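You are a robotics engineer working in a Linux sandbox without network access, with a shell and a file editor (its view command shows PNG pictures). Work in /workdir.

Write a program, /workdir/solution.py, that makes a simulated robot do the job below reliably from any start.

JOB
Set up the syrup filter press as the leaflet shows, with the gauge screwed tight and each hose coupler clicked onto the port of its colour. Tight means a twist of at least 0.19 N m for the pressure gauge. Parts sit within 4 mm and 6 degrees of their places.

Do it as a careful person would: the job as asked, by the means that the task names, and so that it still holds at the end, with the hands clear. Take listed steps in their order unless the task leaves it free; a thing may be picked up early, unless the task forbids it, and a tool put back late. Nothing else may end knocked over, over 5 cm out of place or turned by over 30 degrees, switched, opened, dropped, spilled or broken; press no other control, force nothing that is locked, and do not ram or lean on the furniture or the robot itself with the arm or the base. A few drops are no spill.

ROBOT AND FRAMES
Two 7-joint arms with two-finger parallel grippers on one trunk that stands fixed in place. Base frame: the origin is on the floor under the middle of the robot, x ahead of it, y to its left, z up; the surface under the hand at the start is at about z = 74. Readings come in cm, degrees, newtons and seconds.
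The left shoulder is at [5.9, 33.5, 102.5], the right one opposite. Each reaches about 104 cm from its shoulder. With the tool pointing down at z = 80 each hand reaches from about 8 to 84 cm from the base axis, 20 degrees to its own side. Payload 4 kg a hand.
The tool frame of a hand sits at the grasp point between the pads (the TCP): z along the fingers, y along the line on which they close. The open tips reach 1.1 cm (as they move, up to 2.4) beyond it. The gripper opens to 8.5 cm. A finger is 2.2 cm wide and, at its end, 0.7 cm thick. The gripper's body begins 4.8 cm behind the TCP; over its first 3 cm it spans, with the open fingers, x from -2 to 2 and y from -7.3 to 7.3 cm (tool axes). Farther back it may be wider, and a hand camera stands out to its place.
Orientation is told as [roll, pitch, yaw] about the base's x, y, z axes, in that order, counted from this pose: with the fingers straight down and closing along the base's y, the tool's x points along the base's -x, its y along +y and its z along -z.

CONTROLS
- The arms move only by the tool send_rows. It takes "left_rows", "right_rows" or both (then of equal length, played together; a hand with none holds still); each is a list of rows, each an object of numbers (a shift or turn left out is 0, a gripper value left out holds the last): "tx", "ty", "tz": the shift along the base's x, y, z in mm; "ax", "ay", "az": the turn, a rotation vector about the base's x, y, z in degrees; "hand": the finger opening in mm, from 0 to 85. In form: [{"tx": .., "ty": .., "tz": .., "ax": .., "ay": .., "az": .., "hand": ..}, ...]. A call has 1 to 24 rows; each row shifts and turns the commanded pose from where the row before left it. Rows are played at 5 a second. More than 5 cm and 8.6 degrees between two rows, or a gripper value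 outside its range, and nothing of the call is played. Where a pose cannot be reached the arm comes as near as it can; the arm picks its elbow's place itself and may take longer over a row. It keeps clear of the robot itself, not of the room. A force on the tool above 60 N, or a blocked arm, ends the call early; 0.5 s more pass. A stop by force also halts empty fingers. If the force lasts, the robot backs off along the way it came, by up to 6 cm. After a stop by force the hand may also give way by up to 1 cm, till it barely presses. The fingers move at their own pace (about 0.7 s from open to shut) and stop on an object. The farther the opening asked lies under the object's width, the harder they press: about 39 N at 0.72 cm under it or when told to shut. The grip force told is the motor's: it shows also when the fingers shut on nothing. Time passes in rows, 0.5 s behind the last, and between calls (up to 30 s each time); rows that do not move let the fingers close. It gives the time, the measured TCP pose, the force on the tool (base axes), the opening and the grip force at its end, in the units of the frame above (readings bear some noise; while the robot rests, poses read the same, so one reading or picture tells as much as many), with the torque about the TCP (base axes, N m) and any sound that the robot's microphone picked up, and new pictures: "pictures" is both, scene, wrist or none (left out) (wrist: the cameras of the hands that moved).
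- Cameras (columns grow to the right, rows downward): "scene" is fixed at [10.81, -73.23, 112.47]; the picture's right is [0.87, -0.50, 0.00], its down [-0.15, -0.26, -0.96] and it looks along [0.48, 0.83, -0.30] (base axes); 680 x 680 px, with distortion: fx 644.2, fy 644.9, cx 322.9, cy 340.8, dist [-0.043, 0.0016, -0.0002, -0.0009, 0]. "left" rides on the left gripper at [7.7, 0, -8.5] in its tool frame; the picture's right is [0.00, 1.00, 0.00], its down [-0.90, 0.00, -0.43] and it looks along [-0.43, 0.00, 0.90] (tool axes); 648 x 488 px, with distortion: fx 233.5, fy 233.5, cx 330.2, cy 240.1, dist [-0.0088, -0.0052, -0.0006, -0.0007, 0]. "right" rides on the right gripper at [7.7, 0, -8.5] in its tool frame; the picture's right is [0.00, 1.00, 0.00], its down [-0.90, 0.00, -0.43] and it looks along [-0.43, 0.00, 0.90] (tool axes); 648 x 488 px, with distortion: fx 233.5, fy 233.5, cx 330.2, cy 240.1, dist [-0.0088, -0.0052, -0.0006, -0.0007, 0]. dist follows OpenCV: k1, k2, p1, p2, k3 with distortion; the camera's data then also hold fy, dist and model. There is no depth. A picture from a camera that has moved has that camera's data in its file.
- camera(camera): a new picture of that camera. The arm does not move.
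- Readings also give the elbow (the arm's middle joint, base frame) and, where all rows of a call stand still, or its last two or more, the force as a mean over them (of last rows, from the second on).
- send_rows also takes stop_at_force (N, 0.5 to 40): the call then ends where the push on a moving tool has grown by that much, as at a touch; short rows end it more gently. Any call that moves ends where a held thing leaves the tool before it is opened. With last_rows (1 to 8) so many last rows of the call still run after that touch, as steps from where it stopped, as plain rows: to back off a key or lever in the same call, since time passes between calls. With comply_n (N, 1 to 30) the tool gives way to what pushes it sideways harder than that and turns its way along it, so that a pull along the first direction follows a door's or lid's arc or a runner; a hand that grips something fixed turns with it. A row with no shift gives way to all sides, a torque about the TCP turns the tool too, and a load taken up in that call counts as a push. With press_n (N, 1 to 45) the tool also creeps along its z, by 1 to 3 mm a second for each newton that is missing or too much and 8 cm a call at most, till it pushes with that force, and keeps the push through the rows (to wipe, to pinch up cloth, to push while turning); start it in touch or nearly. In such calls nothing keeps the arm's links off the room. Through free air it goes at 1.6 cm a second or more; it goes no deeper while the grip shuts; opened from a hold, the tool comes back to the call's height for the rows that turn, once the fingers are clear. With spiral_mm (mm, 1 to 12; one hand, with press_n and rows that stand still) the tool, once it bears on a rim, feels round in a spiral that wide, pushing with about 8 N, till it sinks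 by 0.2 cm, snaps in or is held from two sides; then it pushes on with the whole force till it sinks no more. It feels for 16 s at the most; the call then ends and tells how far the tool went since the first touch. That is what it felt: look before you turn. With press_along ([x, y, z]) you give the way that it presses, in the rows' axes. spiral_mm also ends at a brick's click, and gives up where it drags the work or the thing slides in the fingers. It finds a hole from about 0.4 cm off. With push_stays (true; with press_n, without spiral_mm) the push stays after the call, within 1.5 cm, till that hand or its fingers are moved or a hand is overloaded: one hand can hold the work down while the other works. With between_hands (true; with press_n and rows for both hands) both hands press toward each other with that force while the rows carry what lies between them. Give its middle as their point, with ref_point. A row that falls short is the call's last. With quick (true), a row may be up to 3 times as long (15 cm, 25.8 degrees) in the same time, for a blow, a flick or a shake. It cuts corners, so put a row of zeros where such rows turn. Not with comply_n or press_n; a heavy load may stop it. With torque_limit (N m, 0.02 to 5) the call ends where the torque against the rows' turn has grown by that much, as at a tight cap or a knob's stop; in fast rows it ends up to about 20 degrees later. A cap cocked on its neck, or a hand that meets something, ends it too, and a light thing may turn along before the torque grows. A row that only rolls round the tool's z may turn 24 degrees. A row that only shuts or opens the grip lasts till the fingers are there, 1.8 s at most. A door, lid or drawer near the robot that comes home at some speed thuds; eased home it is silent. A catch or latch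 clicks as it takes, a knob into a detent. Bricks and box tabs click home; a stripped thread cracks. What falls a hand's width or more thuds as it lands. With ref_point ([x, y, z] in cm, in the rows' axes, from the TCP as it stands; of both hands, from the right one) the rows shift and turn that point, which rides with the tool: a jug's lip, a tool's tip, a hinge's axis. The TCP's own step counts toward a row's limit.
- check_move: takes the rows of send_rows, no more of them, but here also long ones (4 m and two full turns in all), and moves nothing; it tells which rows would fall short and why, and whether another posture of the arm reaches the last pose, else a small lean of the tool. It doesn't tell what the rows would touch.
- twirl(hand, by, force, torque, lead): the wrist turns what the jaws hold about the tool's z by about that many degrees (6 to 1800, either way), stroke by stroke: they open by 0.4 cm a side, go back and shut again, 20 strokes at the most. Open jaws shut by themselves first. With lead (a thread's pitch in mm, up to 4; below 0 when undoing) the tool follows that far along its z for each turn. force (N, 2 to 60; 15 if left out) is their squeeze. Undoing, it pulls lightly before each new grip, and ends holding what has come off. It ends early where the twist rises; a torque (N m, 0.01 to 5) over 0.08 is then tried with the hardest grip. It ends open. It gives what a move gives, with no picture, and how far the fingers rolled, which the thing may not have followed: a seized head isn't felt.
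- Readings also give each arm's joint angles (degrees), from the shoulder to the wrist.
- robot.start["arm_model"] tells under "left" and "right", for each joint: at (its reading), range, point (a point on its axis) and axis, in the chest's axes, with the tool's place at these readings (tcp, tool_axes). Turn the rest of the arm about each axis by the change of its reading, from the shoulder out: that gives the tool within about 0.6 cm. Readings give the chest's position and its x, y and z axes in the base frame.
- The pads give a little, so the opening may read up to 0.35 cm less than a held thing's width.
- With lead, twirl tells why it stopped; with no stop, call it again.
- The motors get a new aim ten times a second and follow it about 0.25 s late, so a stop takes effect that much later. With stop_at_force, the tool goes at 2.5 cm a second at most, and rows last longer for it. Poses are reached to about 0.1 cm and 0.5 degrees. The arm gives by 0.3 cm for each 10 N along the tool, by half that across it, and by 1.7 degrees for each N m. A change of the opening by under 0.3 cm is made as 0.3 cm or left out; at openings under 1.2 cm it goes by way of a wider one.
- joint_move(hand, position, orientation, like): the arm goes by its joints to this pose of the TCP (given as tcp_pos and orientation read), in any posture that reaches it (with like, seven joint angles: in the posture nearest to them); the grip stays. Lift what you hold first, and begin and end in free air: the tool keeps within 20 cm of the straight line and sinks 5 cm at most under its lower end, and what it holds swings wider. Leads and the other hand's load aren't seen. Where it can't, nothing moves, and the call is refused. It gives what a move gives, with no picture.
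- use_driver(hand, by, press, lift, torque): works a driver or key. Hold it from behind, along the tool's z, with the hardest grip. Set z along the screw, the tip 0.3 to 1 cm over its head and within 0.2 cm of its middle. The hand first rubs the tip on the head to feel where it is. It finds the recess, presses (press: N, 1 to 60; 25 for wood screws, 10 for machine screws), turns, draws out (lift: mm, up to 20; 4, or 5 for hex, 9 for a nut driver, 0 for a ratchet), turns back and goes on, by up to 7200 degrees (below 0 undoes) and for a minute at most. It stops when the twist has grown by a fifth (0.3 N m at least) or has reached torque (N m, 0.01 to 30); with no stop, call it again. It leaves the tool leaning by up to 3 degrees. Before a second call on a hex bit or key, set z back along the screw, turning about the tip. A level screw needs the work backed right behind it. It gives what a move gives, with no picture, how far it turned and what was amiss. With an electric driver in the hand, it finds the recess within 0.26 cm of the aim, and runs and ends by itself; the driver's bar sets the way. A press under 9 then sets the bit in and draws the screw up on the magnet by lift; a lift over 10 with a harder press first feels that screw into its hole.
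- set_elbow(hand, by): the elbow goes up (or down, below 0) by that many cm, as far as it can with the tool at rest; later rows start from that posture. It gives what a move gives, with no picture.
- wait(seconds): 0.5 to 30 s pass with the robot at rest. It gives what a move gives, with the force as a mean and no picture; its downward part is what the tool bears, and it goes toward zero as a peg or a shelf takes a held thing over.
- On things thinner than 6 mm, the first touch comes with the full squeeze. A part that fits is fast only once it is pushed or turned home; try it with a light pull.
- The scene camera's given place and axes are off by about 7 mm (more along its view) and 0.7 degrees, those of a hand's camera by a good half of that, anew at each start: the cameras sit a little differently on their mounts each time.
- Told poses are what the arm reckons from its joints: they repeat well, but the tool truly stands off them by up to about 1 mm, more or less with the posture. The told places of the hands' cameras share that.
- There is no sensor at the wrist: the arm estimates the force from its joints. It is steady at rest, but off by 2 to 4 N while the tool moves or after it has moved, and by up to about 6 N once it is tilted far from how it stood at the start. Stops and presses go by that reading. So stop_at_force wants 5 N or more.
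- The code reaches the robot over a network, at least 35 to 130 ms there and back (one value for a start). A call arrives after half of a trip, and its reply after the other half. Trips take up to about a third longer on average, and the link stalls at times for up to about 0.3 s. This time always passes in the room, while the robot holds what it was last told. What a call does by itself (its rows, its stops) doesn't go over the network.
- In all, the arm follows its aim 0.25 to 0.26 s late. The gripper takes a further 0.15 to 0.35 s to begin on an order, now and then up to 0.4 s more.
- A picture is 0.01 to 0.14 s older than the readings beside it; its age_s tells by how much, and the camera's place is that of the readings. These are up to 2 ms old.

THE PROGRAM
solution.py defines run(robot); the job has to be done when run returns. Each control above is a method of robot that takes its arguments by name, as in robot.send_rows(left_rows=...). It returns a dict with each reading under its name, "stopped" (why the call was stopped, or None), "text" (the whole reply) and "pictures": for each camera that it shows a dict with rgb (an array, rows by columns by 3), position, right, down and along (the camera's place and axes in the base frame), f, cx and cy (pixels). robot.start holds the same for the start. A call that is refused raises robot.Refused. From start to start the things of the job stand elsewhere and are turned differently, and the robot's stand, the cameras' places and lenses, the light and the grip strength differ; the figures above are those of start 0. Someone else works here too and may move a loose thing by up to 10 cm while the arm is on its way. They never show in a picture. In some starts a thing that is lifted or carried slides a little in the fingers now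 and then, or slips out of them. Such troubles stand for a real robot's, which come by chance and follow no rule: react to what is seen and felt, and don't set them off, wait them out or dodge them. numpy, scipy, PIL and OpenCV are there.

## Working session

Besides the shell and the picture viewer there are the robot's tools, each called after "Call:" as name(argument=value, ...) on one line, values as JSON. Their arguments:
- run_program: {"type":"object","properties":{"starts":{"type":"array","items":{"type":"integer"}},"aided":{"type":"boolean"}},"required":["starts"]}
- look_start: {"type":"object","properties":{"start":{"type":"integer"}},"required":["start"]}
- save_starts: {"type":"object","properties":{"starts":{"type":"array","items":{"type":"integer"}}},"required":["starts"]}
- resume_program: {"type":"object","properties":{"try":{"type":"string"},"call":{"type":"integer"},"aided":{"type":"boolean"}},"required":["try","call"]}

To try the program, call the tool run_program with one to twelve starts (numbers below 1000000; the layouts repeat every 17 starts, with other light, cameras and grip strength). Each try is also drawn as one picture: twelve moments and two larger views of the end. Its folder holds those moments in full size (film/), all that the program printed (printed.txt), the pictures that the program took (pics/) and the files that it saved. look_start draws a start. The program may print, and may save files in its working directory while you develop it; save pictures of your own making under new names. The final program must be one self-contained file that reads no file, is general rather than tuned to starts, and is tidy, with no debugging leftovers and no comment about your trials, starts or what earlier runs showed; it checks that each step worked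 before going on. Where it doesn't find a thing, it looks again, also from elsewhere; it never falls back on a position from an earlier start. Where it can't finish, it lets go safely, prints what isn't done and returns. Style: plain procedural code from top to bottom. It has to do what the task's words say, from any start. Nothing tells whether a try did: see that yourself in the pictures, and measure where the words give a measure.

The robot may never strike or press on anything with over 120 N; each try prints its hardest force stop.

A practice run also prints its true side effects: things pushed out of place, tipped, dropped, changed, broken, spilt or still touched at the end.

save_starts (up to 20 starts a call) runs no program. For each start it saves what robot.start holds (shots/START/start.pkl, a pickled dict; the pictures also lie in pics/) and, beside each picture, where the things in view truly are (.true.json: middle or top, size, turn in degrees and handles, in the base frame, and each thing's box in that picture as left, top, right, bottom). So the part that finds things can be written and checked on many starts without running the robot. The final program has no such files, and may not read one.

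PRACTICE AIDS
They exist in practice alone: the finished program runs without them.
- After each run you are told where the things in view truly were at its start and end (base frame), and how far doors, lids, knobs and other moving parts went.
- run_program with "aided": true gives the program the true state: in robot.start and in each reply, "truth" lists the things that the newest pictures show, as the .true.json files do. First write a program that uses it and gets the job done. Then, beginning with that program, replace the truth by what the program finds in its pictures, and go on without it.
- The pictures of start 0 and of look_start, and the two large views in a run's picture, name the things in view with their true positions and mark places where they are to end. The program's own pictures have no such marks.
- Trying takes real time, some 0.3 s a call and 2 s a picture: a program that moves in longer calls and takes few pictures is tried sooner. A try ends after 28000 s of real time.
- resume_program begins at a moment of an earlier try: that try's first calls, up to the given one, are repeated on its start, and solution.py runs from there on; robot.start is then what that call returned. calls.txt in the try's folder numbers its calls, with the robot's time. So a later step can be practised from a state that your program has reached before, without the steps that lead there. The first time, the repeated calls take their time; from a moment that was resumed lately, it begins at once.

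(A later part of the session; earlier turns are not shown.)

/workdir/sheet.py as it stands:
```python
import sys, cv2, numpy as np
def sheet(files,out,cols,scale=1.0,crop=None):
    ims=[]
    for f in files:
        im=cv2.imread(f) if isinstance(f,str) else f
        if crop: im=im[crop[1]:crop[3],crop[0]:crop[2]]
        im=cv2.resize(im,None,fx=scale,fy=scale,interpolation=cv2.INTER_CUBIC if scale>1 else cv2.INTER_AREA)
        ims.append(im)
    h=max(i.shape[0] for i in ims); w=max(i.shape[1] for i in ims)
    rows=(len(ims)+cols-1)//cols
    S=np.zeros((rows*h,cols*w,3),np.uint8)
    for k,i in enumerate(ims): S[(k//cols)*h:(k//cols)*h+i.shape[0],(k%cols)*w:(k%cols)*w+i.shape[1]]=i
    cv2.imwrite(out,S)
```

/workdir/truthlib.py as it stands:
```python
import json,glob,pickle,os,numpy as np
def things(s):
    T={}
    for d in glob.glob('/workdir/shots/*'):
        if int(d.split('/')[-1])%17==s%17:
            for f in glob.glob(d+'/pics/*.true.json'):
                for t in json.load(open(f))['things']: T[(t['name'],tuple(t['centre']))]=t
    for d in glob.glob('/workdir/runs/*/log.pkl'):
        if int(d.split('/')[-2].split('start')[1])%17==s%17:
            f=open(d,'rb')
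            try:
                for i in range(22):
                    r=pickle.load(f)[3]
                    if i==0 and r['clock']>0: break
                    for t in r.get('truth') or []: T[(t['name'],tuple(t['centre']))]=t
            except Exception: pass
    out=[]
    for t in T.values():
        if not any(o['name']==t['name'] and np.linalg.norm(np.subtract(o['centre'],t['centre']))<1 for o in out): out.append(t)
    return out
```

```bash
cd /workdir && cat src/d_plan.py src/e_steps.py
```

```text
# ---------------------------------------------------------------- choosing a grip

APPROACH, LIFT, OPEN_BY = 5.0, 6.0, 1.2
DIRECT = 2.0  # a way that costs more is worse than laying the part down and gripping it anew


def side_grips(yaw, width, half, heights, floors, overhangs, most_tilt, breadth=None):
    """Grips across a width; the more of the gripped face lies under the pads, the less they cost.

    The face reaches half to either side and over some heights. The pads end at a floor
    height and overhang the edge of the face that is farther from the hand.
    """
    breadth = breadth or half
    face = np.array(list(product(np.linspace(-breadth, breadth, 15), [0], np.linspace(*heights, 25))))
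    for tilt, floor, overhang in product(span(most_tilt, 10), floors, overhangs):
        sine, cosine = np.sin(np.radians(tilt)), np.cos(np.radians(tilt))
        for side in {np.sign(tilt) or 1, np.sign(tilt) or -1}:
            tips = frame((side * (1.1 * abs(cosine) - half - overhang), 0, floor + 1.1 * abs(sine)), 0, tilt)
            x, _, z = apply(inv(tips), face).T
            covered = (abs(x) < 1.1) & (z > 0) & (z < 3.7)
            area = covered.mean() * 2 * breadth * np.ptp(heights)
            if area > 0.9:
                cost = 1.2 / area + 0.3 * abs(x[covered].mean()) + yaw / 225 + ((tilt - 10) / 130) ** 2
                tool = backed(frame(yaw=yaw) @ tips @ FINGERS_DOWN, tip_reach(width))
                yield Record(tool=tool, width=width, opening=width + OPEN_BY, slack=0.0, cost=cost)


@lru_cache(None)
def grips_on(kind):
    """The tool poses, in a part's frame, by which it can be held."""
    if kind in THICK:
        floors = (EAR_TOP + 0.3, TALL["frame"] + 0.25, TALL["waffle"] + 0.25)
        common = (EAR_TOP, TALL[kind]), floors, (-0.25, 0.25, 0.75, 1.25, 1.75), 90
        return [*side_grips(0, TAB_WIDTH, THICK[kind] / 2, *common),
                *side_grips(90, THICK[kind], TAB_WIDTH / 2, *common)]
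    if kind in COUPLERS:
        return list(side_grips(0, 2 * COUPLER_RADIUS, COUPLER_RADIUS, (0, 2.4), (0.3,), (-0.25, -0.8), 140, 0.5))
    return list(side_grips(0, GAUGE_WIDTH, 0.85, (1.2, 3.0), (0.5, 1.0), (0.25, 0.5, 0.8), 70, 0.5))


def pinch_pose(width, middle, flip, roll, tilt, depth, along, aside):
    """A tool pose across a coupler's axis, or from end to end where the width is its length."""
    if width == COUPLER_LENGTH:
        tips = frame((0, along, middle), pitch=90 + tilt / 4) @ frame((0, 0, -depth), 90 + flip)
    else:
        tips = frame((0, 0, middle + along), pitch=90 + tilt) @ frame((0, aside, -depth), flip)
    return backed(frame(yaw=roll) @ tips @ FINGERS_DOWN, tip_reach(width))


def pinches(part):
    """Yields the roomiest finger tip grips on a coupler that lies in a corner, by a random search."""
    world, random = surroundings(part), np.random.default_rng(0)
    top = heading(part.pose[2, :2])
    low, high = np.array([[top - 50, -60, 0.3, -0.6, -0.3], [top + 50, 60, 0.9, 0.6, 0.3]])
    styles = (2 * COUPLER_RADIUS, 1.2), (BARB_WIDTH, 3.7), (COUPLER_LENGTH, COUPLER_LENGTH / 2)
    for (width, middle), hand, flip in product(styles, HANDS, (0, 180)):
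        trials = random.uniform(low, high, (150, 5))
        for scatter in (0.15, 0.1, 0.06, 0.04, 0.02, 0):
            tools = np.array([pinch_pose(width, middle, flip, *trial) for trial in trials])
            placed = part.pose @ tools
            room = np.min([clearance(hand, placed, gap, world) for gap in (width, width + 0.9)], 0)
            hardest = strain(hand, np.array([placed, backed(placed, APPROACH), shifted(placed, LIFT * UP)])).max(0)
            costs = (3.0 - 4 * np.minimum(room, 0.3) - trials[:, 2] + abs(trials[:, 3:]) @ (0.3, 1)
                     + 20 * np.maximum(hardest - 0.9, 0))
            best = np.argsort(costs)[:10]
            jitter = random.normal(size=(60, 5)) * (high - low) * scatter
            trials = np.vstack([trials[best], np.clip(trials[random.choice(best, 60)] + jitter, low, high)])
        if room[best[0]] > -0.5:
            yield Record(tool=tools[best[0]], width=width, opening=width + 0.9, cost=costs[best[0]],
                         slack=max(0.05 - room[best[0]], 0))


def symmetries(kind):
    return np.array([frame(yaw=yaw) for yaw in range(0, 360, 180 if kind in THICK else 15)])


def effort(hand, tools, slack=0.0):
    """The cost of the hardest among some tool poses (last axis); infinite out of reach."""
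    most = strain(hand, tools).max(-1)
    return np.where(most <= 1 + slack / 2, 0.7 * most ** 2, np.inf)


def with_retreat(tools):
    """Adds the poses by which the open hand leaves the last of some tool poses."""
    last = tools[..., -1:, :, :]
    return np.concatenate([tools, backed(last, APPROACH / 2), backed(last, APPROACH)], -3)


def unobstructed(hand, options, costs, width, opening, world, slack):
    """Which rows of tool poses are within reach and, but for some slack, touch nothing."""
    left = np.flatnonzero(np.isfinite(costs))
    for keys, gap in ((np.s_[-3:-2], width), (np.s_[-3:], opening), (np.s_[:-3], width)):
        if len(left):
            spare = clearance(hand, options[left, keys].reshape(-1, 4, 4), gap, world)
            left = left[spare.reshape(len(left), -1).min(1) >= -slack]
    return left


def plans(part, goals, most=20.0, grips=None):
    """Yields ways to take a part and set it at one of the goals, the cheapest first, up to a cost."""
    world, turns, grips = surroundings(part), symmetries(part.kind), grips or grips_on(part.kind)
    tools = np.array([grip.tool for grip in grips])[:, None, None]
    taking = np.array([shifted(part.pose, LIFT * UP), part.pose])
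    keys = [with_retreat(way @ turns[:, None] @ tools) for way in [taking] + [goal.way for goal in goals]]
    efforts = {hand: [effort(hand, options) for options in keys] for hand in HANDS}
    queue = [(grip.cost + goal.cost + efforts[hand][0][g].min() + efforts[hand][n][g].min(), hand, g, n, ())
             for hand, (g, grip), (n, goal) in product(HANDS, enumerate(grips), enumerate(goals, 1))]

    @lru_cache(None)
    def free(hand, g, n):
        return unobstructed(hand, keys[n][g], efforts[hand][n][g], grips[g].width, grips[g].opening,
                            goals[n - 1].world if n else world, grips[g].slack)

    heapify(queue)
    while queue and queue[0][0] < most:
        cost, hand, g, n, checked = heappop(queue)
        grip, goal = grips[g], goals[n - 1]
        if checked:
            yield Record(hand=hand, grip=grip, tool=turns[checked[0]] @ grip.tool, goal=goal, cost=cost)
        elif len(free(hand, g, 0)) and len(free(hand, g, n)):
            firsts, lasts = free(hand, g, 0), free(hand, g, n)
            swing = (posture(hand, keys[0][g][firsts, 0]).joints[:, None]
                     - posture(hand, keys[n][g][lasts, 0]).joints)
            total = efforts[hand][0][g][firsts, None] + efforts[hand][n][g][lasts] + norm(swing, axis=2) / 1000
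            heappush(queue, (grip.cost + goal.cost + total.min(), hand, g, n, (firsts[total.min(1).argmin()],)))


def cheapest(part, goals, most):
    return next((plan.cost for plan in plans(part, goals, most)), np.inf)


def deliveries(hand, part, goals):
    """Yields the tool poses that take a held part to one of the goals, the cheapest first."""
    now, width = tool_pose(hand), opening_of(hand)
    for slack in (0.1, 0.25, 0.45):
        found = []
        for goal in goals:
            keys = with_retreat(goal.way @ symmetries(part.kind)[:, None] @ inv(part.pose) @ now)
            swing = norm(posture(hand, keys[:, 0]).joints - posture(hand, now).joints, axis=1)
            costs = goal.cost + effort(hand, keys, slack) + np.sqrt(swing) / 25
            found += [(costs[n], keys[n, :-2])
                      for n in unobstructed(hand, keys, costs, width, width + OPEN_BY, goal.world, slack)]
        for _, tools in sorted(found, key=lambda one: one[0])[:2]:
            yield tools


def on_stand(x, y, z, yaw=0.0):
    return S.stand.pose @ frame((x, y, z), yaw)


def in_stand(part):
    return inv(S.stand.pose) @ part.pose


def along_rails(plate):
    return apply(in_stand(plate), (0, 0, EAR_LOW))[0]


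def stack_end():
    """Where the plates that hang in the stand end, along its x."""
    return max([HEAD_FACE] + [along_rails(plate) + THICK[plate.kind] / 2 for plate in S.stack])


def stack_place(index):
    """Where the middle of a plate of the closed stack belongs, along the stand's x."""
    return HEAD_FACE + sum(THICK[kind] + 0.01 for kind in STACK[:index]) + THICK[STACK[index]] / 2


def pushed_stack(face):
    """The plates in the stand as they will be when pushed as far as a face."""
    pushed = []
    for plate in S.stack[::-1]:
        excess = max(along_rails(plate) + THICK[plate.kind] / 2 - face, 0)
        pushed.insert(0, thing(plate.kind, shifted(plate.pose, -excess * S.stand.pose[:3, 0])))
        face -= THICK[plate.kind]
    return pushed


def plate_goal(part, gap):
    """Down behind the stack and along the rails: home, or short of it by a gap, to be gripped anew."""
    half = THICK[part.kind] / 2
    end = stack_end() + gap + half if gap else stack_place(len(S.stack))
    entry = end if gap else min(stack_end() + half + 0.7, (stack_end() + TAIL_FACE) / 2)
    top = PLATE_SEAT + max([EAR_TOP] + [TALL[plate.kind] for plate in S.stack]) + 0.8
    corners = (entry, top), (entry, PLATE_SEAT + 0.25), (end, PLATE_SEAT + 0.25), (end, PLATE_SEAT)
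    cost = 0 if not gap else 1.0 + 0.1 * gap if end + half + 0.5 < TAIL_FACE else np.inf
    return Record(way=np.array([on_stand(x, 0, z) for x, z in corners]), cost=cost,
                  world=surroundings(part, *S.stack, added=pushed_stack(end - half)))


def port_pose(kind, height):
    return on_stand(PORT_X, PORT_Y if COLOUR[kind] == "green" else -PORT_Y, height)


def goals_for(part):
    """Where a part belongs: each goal has the part's way in, a cost, and what is in the way."""
    if part.kind in THICK:
        return [plate_goal(part, gap) for gap in (0, 2.2, 4.0)]
    if part.kind in COUPLERS:
        way = [port_pose(part.kind, PORT_TOP + 2), port_pose(part.kind, PORT_SEAT)]
    else:
        way = [on_stand(PORT_X, 0, z, yaw) for z, yaw in
               ((PIPE_TOP + 2, 0), (PIPE_SEAT, -30), (PIPE_SEAT, 30), (PIPE_SEAT, 0))]
    return [Record(way=np.array(way), cost=0, world=surroundings(part))]


def free_spots(part, count):
    """Roomy places on the table, all between things that were seen to rest on it."""
    resting = [apply(t.pose, skin(t.solids, 30)) for t in S.things if t.pose[2, 3] < S.table + 4]
    S.ground = cv2.convexHull(np.vstack([S.ground, *[p[:, :2] for p in resting]]).astype(np.float32))[:, 0]
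    spots = S.stand.pose[:3, 3] + level_shifts(40, 1)
    spots = spots[[cv2.pointPolygonTest(S.ground, spot[:2], True) > 0 for spot in spots]]
    merit = distance(gather(others(part)), spots + 3 * UP, 9.0) - 0.04 * norm(spots - S.stand.pose[:3, 3], axis=1)
    for _ in range(count):
        best = spots[merit.argmax()]
        merit[norm(spots - best, axis=1) < 10] = -np.inf
        yield best


def layovers(part):
    """Goals on the table from which a part can be gripped anew and brought to its place."""
    found, present = [], part.pose
    for spot in free_spots(part, 4):
        for yaw in range(0, 360, 30):
            part.pose = frame(spot + COUPLER_RADIUS * UP, yaw) @ frame((-2, 0, 0), pitch=90)
            onward = cheapest(part, goals_for(part), DIRECT - 0.2)
            if np.isfinite(onward):
                way = np.array([shifted(part.pose, 4 * UP), shifted(part.pose, 0.1 * UP)])
                found.append(Record(way=way, cost=onward, world=surroundings(part)))
        part.pose = present
        if len(found) > 7:
            break
    return found


# ---------------------------------------------------------------- looking round

SURVEY_HEIGHT = 39.0
LIKELY = 0.2


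def begin(robot):
    vars(S).clear()
    S.robot, S.reply, S.things, S.stack, S.table = robot, robot.start, [], [], TABLE_HEIGHT
    chest = frame(robot.start["chest position"])
    chest[:3, :3] = np.transpose(robot.start["chest axes"])
    S.shoulder = {hand: apply(chest, (6.0, 33.3 * SIDE[hand], 0)) for hand in HANDS}
    S.aim = {hand: tool_pose(hand) for hand in HANDS}
    S.mount = {hand: np.eye(4) for hand in HANDS}
    S.stand, S.parking, S.fitted, S.ground, S.sounds = None, {}, [], np.zeros((0, 2)), set()


def travel_to_any(hand, tools, costs, opening=None):
    """Goes to the cheapest of some tool poses that is free and can be reached."""
    swing = norm(posture(hand, tools).joints - posture(hand, S.aim[hand]).joints, axis=1)
    costs = costs + effort(hand, tools[:, None]) + swing / 600
    order = [n for n in np.argsort(costs) if np.isfinite(costs[n])]
    world = surroundings()
    free = (n for n in order if clearance(hand, tools[n:n + 1], 8.5, world)[0] > 2.5)
    return any(travel(hand, tools[n], opening) for n in islice(free, 3))


@lru_cache(None)
def attitudes():
    """Tool poses at the origin in many orientations, and the tilt of each."""
    choices = [(0, 0)] + list(product((15, 30, 45, 60), range(0, 360, 30)))
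    tools = [frame(yaw=toward, pitch=tilt) @ frame(yaw=turn - toward) @ FINGERS_DOWN
             for tilt, toward in choices for turn in range(0, 360, 30)]
    return np.array(tools), np.repeat([tilt for tilt, _ in choices], 12)


def park(hand):
    """Takes a hand up and out to its own side."""
    if hand in S.parking and norm(S.aim[hand][:3, 3] - S.parking[hand]) < 1:
        return True
    tools, tilts = attitudes()
    places = [(32, S.stand.pose[1, 3] + SIDE[hand] * aside, S.table + 36) for aside in (44, 36, 28)]
    costs = np.concatenate([tilts / 60 + 0.4 * n for n in range(len(places))])
    if not travel_to_any(hand, np.vstack([shifted(tools, place) for place in places]), costs):
        return False
    S.parking[hand] = S.aim[hand][:3, 3]
    return True


def view_of(hand, target, reach, turn=None):
    """A picture of a place from about some distance, or None; turn is the yaw wished for the hand."""
    tools, tilts = attitudes()
    tools = shifted(tools, target - tools[:, :3, :3] @ (3 - 0.1 * reach, 0, reach))
    world = surroundings()
    costs = tilts / 80 + [2.0 * hidden(world, apply(tool, (7.7, 0, -8.5)), target[None])[0] for tool in tools]
    if turn is not None:
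        costs += abs(wrap(heading(tools[:, :3, 1].T) - 90 - turn)) / 60
    park(OTHER[hand])
    return look(hand) if travel_to_any(hand, tools, costs, 8.5) else None


def look_at(target, reach):
    """A picture of a place by the hand on its side, else by the other one; None if neither can."""
    for hand in sorted(HANDS, key=lambda hand: norm(S.shoulder[hand] - target) + 0.3 * norm(S.aim[hand][:3, 3] - target)):
        view = view_of(hand, target, reach)
        if view:
            return view
    return None


def fit_leaflet(views):
    """Fits the leaflet together with the plinth that it stands on."""
    pair, shifts = [t for t in S.things if t.kind in ("leaflet", "plinth")], level_shifts(2.5, 0.25)
    best = shifts[sum(evidence(item, views, shifts, 1.0) for item in pair).argmax()]
    for item in pair:
        item.pose = shifted(item.pose, best)
    refine(pair, views, (0.4, 0.4, 0, 0, 0, 1.5), (3, 2, 1.5))


def survey():
    """Finds the stand, the holders with their plates and the leaflet, and calibrates the cameras."""
    views = [make_view(hand, S.reply) for hand in HANDS]
    middle = np.mean([S.aim[hand][1, 3] for hand in HANDS]) + 7
    for hand in HANDS:
        rise = max(0, S.table + SURVEY_HEIGHT - S.aim[hand][2, 3])
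        move(hand, [shifted(S.aim[hand], (-2, 0, rise))])
        swing_to(hand, frame((44, middle + 24 * SIDE[hand], S.table + SURVEY_HEIGHT), 180, 26) @ FINGERS_DOWN)
    views += [look(hand) for hand in HANDS]
    for kind in ("stand", *RACKS):
        S.things.append(detect(kind, views))
    S.stand, *racks = S.things
    refine([S.stand, *racks], views, (0.7, 0.7, 0, 0, 0, 3), (14, 8, 5, 3, 2, 1.5), calibrate=HANDS)
    report('first', S.things, views)  # DEV
    leaflet = detect("leaflet", views)
    S.things += [leaflet, thing("plinth", leaflet.pose @ inv(LEAFLET_ON_PLINTH))]
    for hand, rack in zip(HANDS[::-1], sorted(racks, key=lambda rack: rack.pose[1, 3])):
        views += filter(None, [view_of(hand, rack.pose[:3, 3] + 16 * UP, 9, -90 * SIDE[hand])])
    refine([S.stand, *racks], views, (0.7, 0.7, 0, 0, 0, 3), (8, 5, 3, 2, 1.5, 1.5), calibrate=HANDS)
    fit_leaflet(views)
    report('second', S.things, views)  # DEV
    S.things = others(*racks)
    for rack in racks:
        S.things.append(thing(rack.kind.replace("rack", "holder"), rack.pose))
        S.things += [thing(kind, rack.pose @ frame(slot)) for kind, slot in zip(RACKS[rack.kind], slots(rack.kind))]
    for kind in FITTINGS:
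        part = detect(kind, views)
        report('glimpse', [part] if part else [], views)  # DEV
        if part and part.score > LIKELY:
            S.things.append(part)


def overviews(near):
    """Yields pictures of the table: about a place first, then from all round the stand."""
    places = [S.stand.pose[:3, 3] + (ahead, aside, 0) for ahead, aside in product((-12, 8), (0, -20, 20, -42, 42))]
    for place in sorted([near, *places], key=lambda place: norm(place - near)):
        yield from filter(None, [look_at(np.r_[place[:2], S.table + 8], 20)])


def find(kind):
    """Looks for a loose part afresh and confirms it from close by; returns it, or None."""
    known = [t for t in others(*S.stack, *S.fitted) if t.kind == kind]
    S.things, views = others(*known), []
    for view in overviews((known or [S.stand])[0].pose[:3, 3]):
        views.append(view)
        part = detect(kind, views)
        report('found', [part] if part else [], views)  # DEV
        if part and part.score > LIKELY:
            views += filter(None, [look_at(apply(part.pose, 2 * UP), 10)])
            part = detect(kind, views[-2:])
            if part and part.score > LIKELY and track(part, views[-1]):
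                S.things.append(part)
                return part
    return None
```

```bash
cd /workdir && cat src/f_steps.py src/y_dev.py
```

```text
# ---------------------------------------------------------------- close looks

def is_seen(part, view):
    """Whether a close view shows a part as its pose says."""
    if part.kind in COUPLERS:
        return (edge_share(part, [view])[0] > 0.2 and colour_share(part, [view])[0] > 0.6
                and spill(part, [view])[0] < (0.15 if part.pose[2, 3] < S.table + 5 else 1))
    return edge_share(part, [view])[0] > 0.35


def track(part, view):
    """Fits a resting part to a close view; tells whether it is about where it was expected."""
    pivot = part.pose[:3, 3]
    poses = [turned(part.pose, yaw * UP, pivot) for yaw in span(12 if part.kind in COUPLERS else 3, 3)]
    best_pose(part, [view], poses, level_shifts(0.7, 0.1), 1.0, evidence if part.kind == "gauge" else likeness)
    refine([part], [view], (0.3, 0.3, 0, 0, 0, 3), (3, 2, 1.5))
    report('track', [part], [view])  # DEV
    return is_seen(part, view)


def track_stand(view):
    """Fits the stand to a view, and takes along what is on it."""
    before = S.stand.pose
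    refine([S.stand], [view], (0.15, 0.15, 0, 0, 0, 0.7), (5, 3, 2, 1.5))
    for part in S.stack + S.fitted:
        part.pose = S.stand.pose @ inv(before) @ part.pose
    report('stand', [S.stand], [view])  # DEV


def track_held(hand, part, view):
    """Finds how a part sits between the pads: as it was taken, unless it has clearly slid."""
    pads = tool_pose(hand) @ frame((0, 0, 1.2))
    was = part.pose  # DEV
    poses = [turned(part.pose, angle * pads[:3, 1], pads[:3, 3]) for angle in span(18, 2)]
    refine([part], [view], (0.1, 0.1, 0.1, 0.7, 1.5, 0.7), (4, 3, 2), pads)
    if edge_share(part, [view])[0] < 0.4:
        as_taken, score = part.pose, evidence(part, [view])[0]
        best_pose(part, [view], poses, level_shifts(1.0, 0.1)[:, [0, 2, 1]] @ pads[:3, :3].T, 1.0, evidence)
        refine([part], [view], (0.5, 0.1, 0.5, 0.7, 4, 0.7), (4, 3, 2, 2), pads)
        print('held scores', score.round(2), evidence(part, [view])[0].round(2), *[pads[:3, :3].T @ v for v in difference(was, part.pose)])  # DEV
        if evidence(part, [view])[0] < 1.3 * score:
            part.pose = as_taken
    print('held moved', *[pads[:3, :3].T @ v for v in difference(was, part.pose)])  # DEV
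    report('held', [part], [view])  # DEV


# ---------------------------------------------------------------- taking and bringing

def holding(hand):
    return opening_of(hand) > 0.6 and S.reply[hand + "_grip_force"] > 8


def carry(hand, part, tools, step=0.6, **options):
    held = inv(tool_pose(hand)) @ part.pose
    arrived = move(hand, tools, step, **options)
    part.pose = tool_pose(hand) @ held
    return arrived


def let_go(hand):
    set_fingers(hand, min(opening_of(hand) + OPEN_BY - 0.2, 8.5))
    move(hand, [backed(S.aim[hand], APPROACH)], 1.0)


def grasp(part, goals, grips=None):
    """Closes a hand on a part by a grip that suits one of the goals; returns the hand, or None."""
    for plan in islice(plans(part, goals, grips=grips), 6):
        hand, grip = plan.hand, plan.grip
        print('PLAN', part.kind, describe(plan))  # DEV
        park(OTHER[hand])
        if travel(hand, backed(part.pose @ plan.tool, APPROACH), grip.opening):
            break
    else:
        return None
    if not track(part, look(hand)):
        return None
    tool, part.source = part.pose @ plan.tool, part.pose
    move(hand, [backed(tool, APPROACH - 1), tool], 0.5, stop_at_force=10)
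    if norm(difference(tool, tool_pose(hand))[0]) < 0.3:
        set_fingers(hand, 0)
        if abs(opening_of(hand) - grip.width) < 0.45:
            off_middle = apply(inv(plan.tool), COUPLER_LENGTH / 2 * UP)[1]
            part.pose = shifted(part.pose, -off_middle * tool[:3, 1])
            return hand
        set_fingers(hand, grip.opening)
    move(hand, [backed(tool, APPROACH)], 1.0)
    return None


def pick_up(part, goals, grips=None):
    hand = grasp(part, goals, grips)
    if hand:
        carry(hand, part, [shifted(S.aim[hand], LIFT * UP)], 1.0)
    return hand if hand and holding(hand) else None


def bring_over(hand, part, make_goals):
    """Carries a part over a goal and lines it up by sight; returns the tool's way in, or None."""
    for attempt in range(5):
        for tools in deliveries(hand, part, make_goals(part)):
            shift, turn = difference(tool_pose(hand), tools[0])
            if attempt and norm(shift) < 0.8 and norm(turn) < 4:
                return tools
            if travel(hand, tools[0], load=part) or not holding(hand):
                break
        else:
            break
        if not holding(hand):
            break
        view = look(hand)
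        track_held(hand, part, view)
        track_stand(view)
    return None


def set_down(hand, part, goals):
    """Lays a held part down at one of some goals; tells whether the hand is free."""
    tools = bring_over(hand, part, lambda _: goals)
    if tools is not None:
        carry(hand, part, tools, 0.4, stop_at_force=8)
        let_go(hand)
    return not holding(hand)


def put_back(hand, part):
    way = np.array([shifted(part.source, LIFT * UP), part.source])
    return set_down(hand, part, [Record(way=way, cost=0, world=surroundings(part))])


def insert(hand, part, enter):
    """Brings a held part to its place and sets it in by a given means, in up to three goes."""
    for _ in range(3):
        tools = bring_over(hand, part, goals_for)
        if tools is None:
            break
        if enter(hand, part, tools):
            return holding(hand)
        carry(hand, part, [shifted(S.aim[hand], (tools[0][2, 3] - S.aim[hand][2, 3]) * UP)])
    if holding(hand):
        put_back(hand, part)
    return False


def push_down(hand, force, rows=8 * [{}], **options):
    call("send_rows", **{hand + "_rows": rows}, press_n=force, press_along=[0, 0, -1], **options)
    S.aim[hand] = tool_pose(hand)


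# ---------------------------------------------------------------- plates

def plate_offsets(plate, index):
    """How far a plate is from its place in the stack: along the rails, across or up, and in degrees."""
    x, y, z = apply(in_stand(plate), (0, 0, TALL[plate.kind] / 2)) - (0, 0, PLATE_SEAT + TALL[plate.kind] / 2)
    yaw = wrap(2 * heading(in_stand(plate)[:3, 0])) / 2
    return abs(x - stack_place(index)), np.hypot(y, z), np.hypot(yaw, lean(plate.pose))


def is_hanging(plate):
    along, across, angle = plate_offsets(plate, len(S.stack))
    return along < TAIL_FACE - HEAD_FACE and across < 1 and angle < 12


def is_home(plate, index):
    along, across, angle = plate_offsets(plate, index)
    return np.hypot(along, across) < 0.3 and angle < 4


def lower_plate(hand, plate, tools):
    carry(hand, plate, tools[:2], stop_at_force=8)
    if tool_pose(hand)[2, 3] > tools[1][2, 3] + 0.3:
        return False
    carry(hand, plate, tools[2:], 0.3, stop_at_force=8)
    return True


def slide_home(hand, plate):
    """Takes a plate that hangs on the rails along them to the stack."""
    way = goals_for(plate)[0].way[1:] @ frame(yaw=0 if in_stand(plate)[0, 0] > 0 else 180)
    carry(hand, plate, [shifted(S.aim[hand], 0.25 * UP), *way[1:] @ inv(plate.pose) @ tool_pose(hand)],
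          0.3, stop_at_force=8)


def hang_plate(plate):
    """One go at hanging a plate against the stack; tells whether it is then seen there."""
    if is_hanging(plate):
        hand = grasp(plate, goals_for(plate)[:1])
        if hand:
            slide_home(hand, plate)
    else:
        hand = pick_up(plate, goals_for(plate))
        hand = hand if hand and insert(hand, plate, lower_plate) else None
    if not hand:
        return False
    let_go(hand)
    view = look(hand)
    S.fitted.append(plate)
    track_stand(view)
    S.fitted.pop()
    refine([plate], [view], (0.3, 0.3, 0.1, 2, 2, 2), (4, 3, 2, 1.5), plate.pose @ frame((0, 0, EAR_LOW)))
    report('placed', [plate], [view])  # DEV
    if not (is_seen(plate, view) and is_home(plate, len(S.stack))):
        return False
    for earlier, pushed in zip(S.stack, pushed_stack(along_rails(plate) - THICK[plate.kind] / 2)):
        earlier.pose = pushed.pose
    S.stack.append(plate)
    return True


# ---------------------------------------------------------------- couplers

def lay_over(part):
    """Moves a part to where it can be gripped well, unless it lies so; tells whether it had to."""
    if cheapest(part, goals_for(part), DIRECT) < DIRECT:
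        return False
    goals = layovers(part)
    grips = None if cheapest(part, goals, 20) < 20 else list(pinches(part))
    if next(plans(part, goals, grips=grips), None) is None:
        return False
    hand = pick_up(part, goals, grips)
    if hand and not set_down(hand, part, goals):
        put_back(hand, part)
    return True


def click_on(hand, coupler, tools):
    """Sets a coupler on its port and presses harder and harder till it clicks."""
    S.sounds.clear()
    seat = tools[-1][2, 3]
    carry(hand, coupler, [tools[0], shifted(tools[-1], -0.4 * UP)], 0.2, stop_at_force=6)
    held = inv(tool_pose(hand)) @ coupler.pose
    if tool_pose(hand)[2, 3] > seat + 0.75:
        push_down(hand, 15, spiral_mm=6)
    for force in (20, 28, 36, 45):
        if "snap" not in S.sounds and abs(tool_pose(hand)[2, 3] - seat) < 0.75 and holding(hand):
            push_down(hand, force)
    coupler.pose = tool_pose(hand) @ held
    return "snap" in S.sounds


def fit_coupler(coupler):
    """One go at clicking a coupler onto its port; tells whether it clicked and is seen there."""
    hand = None if lay_over(coupler) else pick_up(coupler, goals_for(coupler))
    if not (hand and insert(hand, coupler, click_on)):
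        return False
    let_go(hand)
    view = look(hand)
    track_stand(view)
    coupler.pose = port_pose(coupler.kind, PORT_SEAT)
    refine([coupler], [view], (0.1, 0.1, 0.1, 1, 1, 0), (3, 2))
    report('placed', [coupler], [view])  # DEV
    if is_seen(coupler, view):
        S.fitted.append(coupler)
    return is_seen(coupler, view)


# ---------------------------------------------------------------- gauge

THREAD_PITCH, TIGHT = 0.15, 0.19


def pipe_turn(tool, angle):
    """A tool pose, turned about the pipe and lowered or raised as the thread leads."""
    return shifted(turned(tool, angle * UP, on_stand(PORT_X, 0, 0)[:3, 3]), THREAD_PITCH * angle / 360 * UP)


def stroke_angles(hand, gauge, tool):
    """The angles, in tightening order, through which the hand is free to turn about the pipe."""
    ends = []
    for side in (1, -1):
        angles = side * np.arange(6, 85, 6)
        tools = np.array([pipe_turn(tool, angle) for angle in angles])
        free = (strain(hand, tools) < 0.9) & (clearance(hand, tools, GAUGE_WIDTH + OPEN_BY, surroundings(gauge)) > 0.3)
        ends.append(side * max(30, 6 * np.cumprod(free).sum()))
    return np.linspace(*ends, int(np.ceil((ends[0] - ends[1]) / 7.5)) + 1)


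def start_thread(hand, gauge, tools):
    """Sets the gauge on the pipe, turns it under a light push, and tells by a pull whether it has caught."""
    angles = stroke_angles(hand, gauge, tools[-1])
    carry(hand, gauge, [pipe_turn(tools[0], angle) for angle in np.linspace(0, angles[0], 12)])
    seated = pipe_turn(tools[-1], angles[0])
    carry(hand, gauge, [seated], 0.15, stop_at_force=6)
    held, touch = inv(tool_pose(hand)) @ gauge.pose, S.aim[hand]
    if touch[2, 3] > seated[2, 3] + 1.3:
        return False
    push_down(hand, 6, rows_through(touch, [pipe_turn(touch, angle - angles[0]) for angle in angles[1:]]))
    gauge.pose, turned_in = tool_pose(hand) @ held, S.aim[hand]
    if carry(hand, gauge, [shifted(turned_in, 0.8 * UP)], 0.08, stop_at_force=7):
        return False
    carry(hand, gauge, [turned_in])
    gauge.stroke = [pipe_turn(shifted(turned_in, -0.15 * UP), angle - angles[-1]) for angle in angles]
    return True


def release_twist(hand):
    """Opens the fingers and tells the twist that they bore."""
    twist = S.reply[hand + "_wrist_torque"][2]
    set_fingers(hand, GAUGE_WIDTH + 1.0)
    return twist - S.reply[hand + "_wrist_torque"][2]


def screw_in(hand, stroke):
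    """Turns the gauge stroke by stroke till it has twice in a row borne well over the twist that is asked."""
    borne = [0, release_twist(hand)]
    for _ in range(int(2500 / (7.5 * len(stroke))) + 6):
        here = np.argmin([norm(difference(S.aim[hand], tool)[1]) for tool in stroke])
        move(hand, stroke[here::-1])
        take_up_drift(hand)
        set_fingers(hand, 0)
        if abs(opening_of(hand) - GAUGE_WIDTH) > 0.45:
            return False
        if borne[-1] > 1.5 * TIGHT:
            move(hand, [pipe_turn(stroke[0], -angle) for angle in range(2, 25, 2)], torque_limit=0.7)
        else:
            move(hand, stroke[1:], torque_limit=0.6)
        borne.append(release_twist(hand))
        print('twist', round(borne[-1], 2))  # DEV
        if borne[-2] > 1.5 * TIGHT and borne[-1] > 2 * TIGHT:
            return True
    return False


def fit_gauge(gauge):
    """One go at screwing the gauge onto its pipe; tells whether it is tight."""
    hand = pick_up(gauge, goals_for(gauge))
    if not (hand and insert(hand, gauge, start_thread)):
        return False
    tight = screw_in(hand, gauge.stroke)
    set_fingers(hand, GAUGE_WIDTH + 1.0)
    move(hand, [backed(S.aim[hand], APPROACH)], 1.0)
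    gauge.pose = on_stand(PORT_X, 0, PIPE_SEAT)
    report('placed', [gauge], [look(hand)])  # DEV
    if tight:
        S.fitted.append(gauge)
    return tight


# ---------------------------------------------------------------- the job

def find_plate(kind, last):
    if last is None:
        return min([t for t in others(*S.stack) if t.kind == kind], key=lambda t: norm(in_stand(t)[:3, 3]))
    if is_hanging(last):
        return last
    view = look_at(apply(last.source if hasattr(last, 'source') else last.pose, 14 * UP), 12)
    for view in islice(overviews(last.pose[:3, 3]), 2):
        pass
    return last if view and track(last, view) else None


def install(kind):
    step = hang_plate if kind in THICK else fit_coupler if kind in COUPLERS else fit_gauge
    part = None
    for _ in range(6):
        part = find_plate(kind, part) if kind in THICK else find(kind)
        if part is None:
            return False
        if step(part):
            return True
        print('AGAIN', kind)  # DEV
    return False


def run(robot):
    begin(robot)
    survey()
    for kind in (*STACK, *FITTINGS):
        if not install(kind):
            print("Not done:", kind)
            break
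    for hand in HANDS:
        park(hand)
TRUTH = []
_NAMES = {'frame': 'filter frame', 'waffle': 'waffle plate', 'end plate': 'end plate', 'wedge': 'closing wedge', 'gauge': 'pressure gauge', 'red coupler': 'hose coupler', 'green coupler': 'hose coupler', 'stand': 'filter press stand', 'frame rack': 'slotted holder', 'waffle rack': 'slotted holder'}
def report(what, items, views):
    for item in items:
        h = TALL.get(item.kind) or {'gauge': 3.07, 'stand': 27.0}.get(item.kind, 5 if 'rack' in item.kind else 4.58)
        c = apply(item.pose, (0, 0, h / 2))
        ts = [t for t in TRUTH if t['name'] == _NAMES.get(item.kind)]
        t = min(ts, key=lambda t: norm(c - t['centre'])) if ts else None
        rel = to_numbers(in_stand(item) @ frame((0, 0, EAR_LOW if item.kind in THICK else 0))) if what == 'placed' else np.r_[c, to_numbers(item.pose)[3:]]
        if what != 'placed' or item is items[-1]:
            print(what, item.kind, rel, 'edge', edge_share(item, views)[0].round(2), 'col', colour_share(item, views)[0].round(2), *(['err', (c - t['centre']).round(2), 'true yaw', t['yaw'], 'tilt', t['tilt']] if t else []))
    if len(views) > 3: print('   mounts', *[np.r_[difference(np.eye(4), S.mount[h])] for h in HANDS])
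def describe(p):
    g = p.tool; tilt = (180 - lean(g)) * np.sign(g[2, 0] + 1e-6)
    return f"{p.hand[0]}{p.grip.width:.1f}/{tilt:.0f}{'g' if p.goal.cost else ''}{'s%.2f' % p.grip.slack if p.grip.slack else ''}:{p.cost:.1f}"
def judge():
    pass
```

```bash
cd /workdir && cat off.py mkstate.py py; ls runs | tail -30
```

```text
"""offline helpers: load the sources, logs; draw"""
import glob, pickle, time, sys, os
src=''.join(open(f).read() for f in sorted(glob.glob('/workdir/src/*.py')))
open('/workdir/tmp/_all.py','w').write(src)
exec(compile(src,'/workdir/tmp/_all.py','exec'),globals())
np.set_printoptions(precision=2,suppress=True,linewidth=200)
from sheet import sheet
import truthlib
def load(d):
    out=[]
    if not os.path.exists(d+'/log.pkl'): d=glob.glob(f'/workdir/runs/{d}')[0]
    with open(d+'/log.pkl','rb') as f:
        while True:
            try: e=pickle.load(f)
            except Exception: break
            r=e[3]
            for c,p in (r.get('pictures') or {}).items(): p['rgb']=cv2.imdecode(p['rgb'],1)[:,:,::-1]
            out.append(e)
    return out
class Fake:
    Refused=Exception
    def __init__(s,start): s.start=start
def draw(view,items=None,scale=2,crop=None):
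    im=cv2.resize(view.rgb.astype(np.uint8)[:,:,::-1],None,fx=scale,fy=scale,interpolation=cv2.INTER_CUBIC).copy()
    items=S.things if items is None else items
    for it in items:
        world=gather(others(it)+[it,view.gripper])
        try: _,at,_=seen_edges(view,it,world,sample_step(it)/1.5)
        except ValueError: continue
        for u,v in (at+0.5)*scale-0.5: cv2.circle(im,(int(round(u*8)),int(round(v*8))),5,(255,0,255),-1,cv2.LINE_AA,3)
    if crop is not None:
        c=(pixels(projection(view),np.array([crop[0]]))[0]*scale).astype(int); h=crop[1]
        im=cv2.copyMakeBorder(im,h,h,h,h,0); c=np.clip(c,0,[im.shape[1]-2*h,im.shape[0]-2*h]); im=im[c[1]:c[1]+2*h,c[0]:c[0]+2*h]
    return im
def truth_world(s):
    """fills S.things from the saved truth of a layout"""
    begin(Fake(pickle.load(open(f'/workdir/shots/{s%17}/start.pkl','rb'))))
    T=truthlib.things(s); nc=0
    st=[t for t in T if 'stand' in t['name']][0]
    S.stand=thing('stand',frame((*st['centre'][:2],74),st['yaw'])); S.things.append(S.stand)
    lf=[t for t in T if 'leaflet' in t['name']] or [dict(centre=[st['centre'][0]+25.5,st['centre'][1]],yaw=-90)]
    base=frame((*lf[0]['centre'][:2],74),lf[0]['yaw']+90)@frame((-9.63,0,0))
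    S.things+=[thing('plinth',base),thing('leaflet',base@LEAFLET_ON_PLINTH)]
    for t in T:
        c=t['centre']
        if t['name'] in ('end plate','closing wedge'):
            rack='frame rack' if t['name']=='end plate' else 'waffle rack'; P=frame((*c[:2],74),t['yaw'])@frame((10 if rack=='frame rack' else -7.5,0,0))
            S.things.append(thing(rack.replace('rack','holder'),P))
            S.things+=[thing(k,P@frame(sl)) for sl,k in zip(slots(rack),RACKS[rack])]
        if 'gauge' in t['name']: S.things.append(thing('gauge',frame((*c[:2],74))))
        if 'coupler' in t['name']:
            S.things.append(thing(COUPLERS[nc],frame((*c[:2],75.14),t['yaw'])@frame((-2.3,0,0),0,90))); nc+=1
def restore(st):
    S.things=[thing(k,p.copy()) for k,p in st['things']]; S.mount=dict(st['mount'])
    if S.things: S.stand=S.things[0]
def views_of(L):
    """(index in log, view) for each camera call"""
    out=[]; last=L[0][3]
    for i,(n,name,k,r,st) in enumerate(L):
        if name=='camera': out.append((i,make_view(k['camera'],{**last,'pictures':r['pictures']})))
        elif 'left_tcp_pos' in r: last=r
    return out
def show(d,which,cols=3,scale=1,over=True):
    L=load(d); begin(Fake(L[0][3])); V=dict(views_of(L)); ims=[]
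    for i in which:
        restore(L[min(i+1,len(L)-1)][4]); ims.append(draw(V[i],None if over else [],scale=scale))
    sheet(ims,'/workdir/tmp/s.png',cols)
def zoom(d,which,kind,cols=3,scale=4,half=220,over=True):
    L=load(d); begin(Fake(L[0][3])); V=dict(views_of(L)); ims=[]
    for i in which:
        restore(L[min(i+1,len(L)-1)][4]); v=V[i]
        it=min([t for t in S.things if t.kind==kind],key=lambda t:norm(t.pose[:3,3]-v.gripper.pose[:3,3]))
        ims.append(draw(v,None if over else [],scale=scale,crop=(apply(it.pose,(0,0,8 if kind in THICK else 2)),half)))
    sheet(ims,'/workdir/tmp/s.png',cols)
import sys; from off import *
L=load(sys.argv[1]); st=L[int(sys.argv[2])][4]
print(f'''
def resume(robot):
    begin(robot)
    S.things = [thing(k, np.array(p)) for k, p in {[(k,p.round(5).tolist()) for k,p in st['things']]}]
    S.mount = {{h: np.array(m) for h, m in {[(h,m.round(6).tolist()) for h,m in st['mount'].items()]}}}
    S.stand = S.things[0]
    inside = lambda t: (abs(in_stand(t)[:2, 3]) < (12, 7)).all()
    S.stack = sorted([t for t in S.things if t.kind in THICK and inside(t) and t.pose[2, 3] < 77], key=lambda t: in_stand(t)[0, 3])
    S.fitted = [t for t in S.things if t.kind in COUPLERS and inside(t) and t.pose[2, 3] < 86]
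''')
#!/bin/bash
cd /workdir; PYTHONPATH=/workdir:$PYTHONPATH exec python "$@"
002_start0
003_start0
004_start0
006_start1
006_start16
006_start4
007_start0
007_start4
008_start0
009_start0
010_start0
011_start0
012_start0
013_start12
013_start16
013_start5
014_start1
014_start12
014_start2
014_start3
014_start5
014_start9
```

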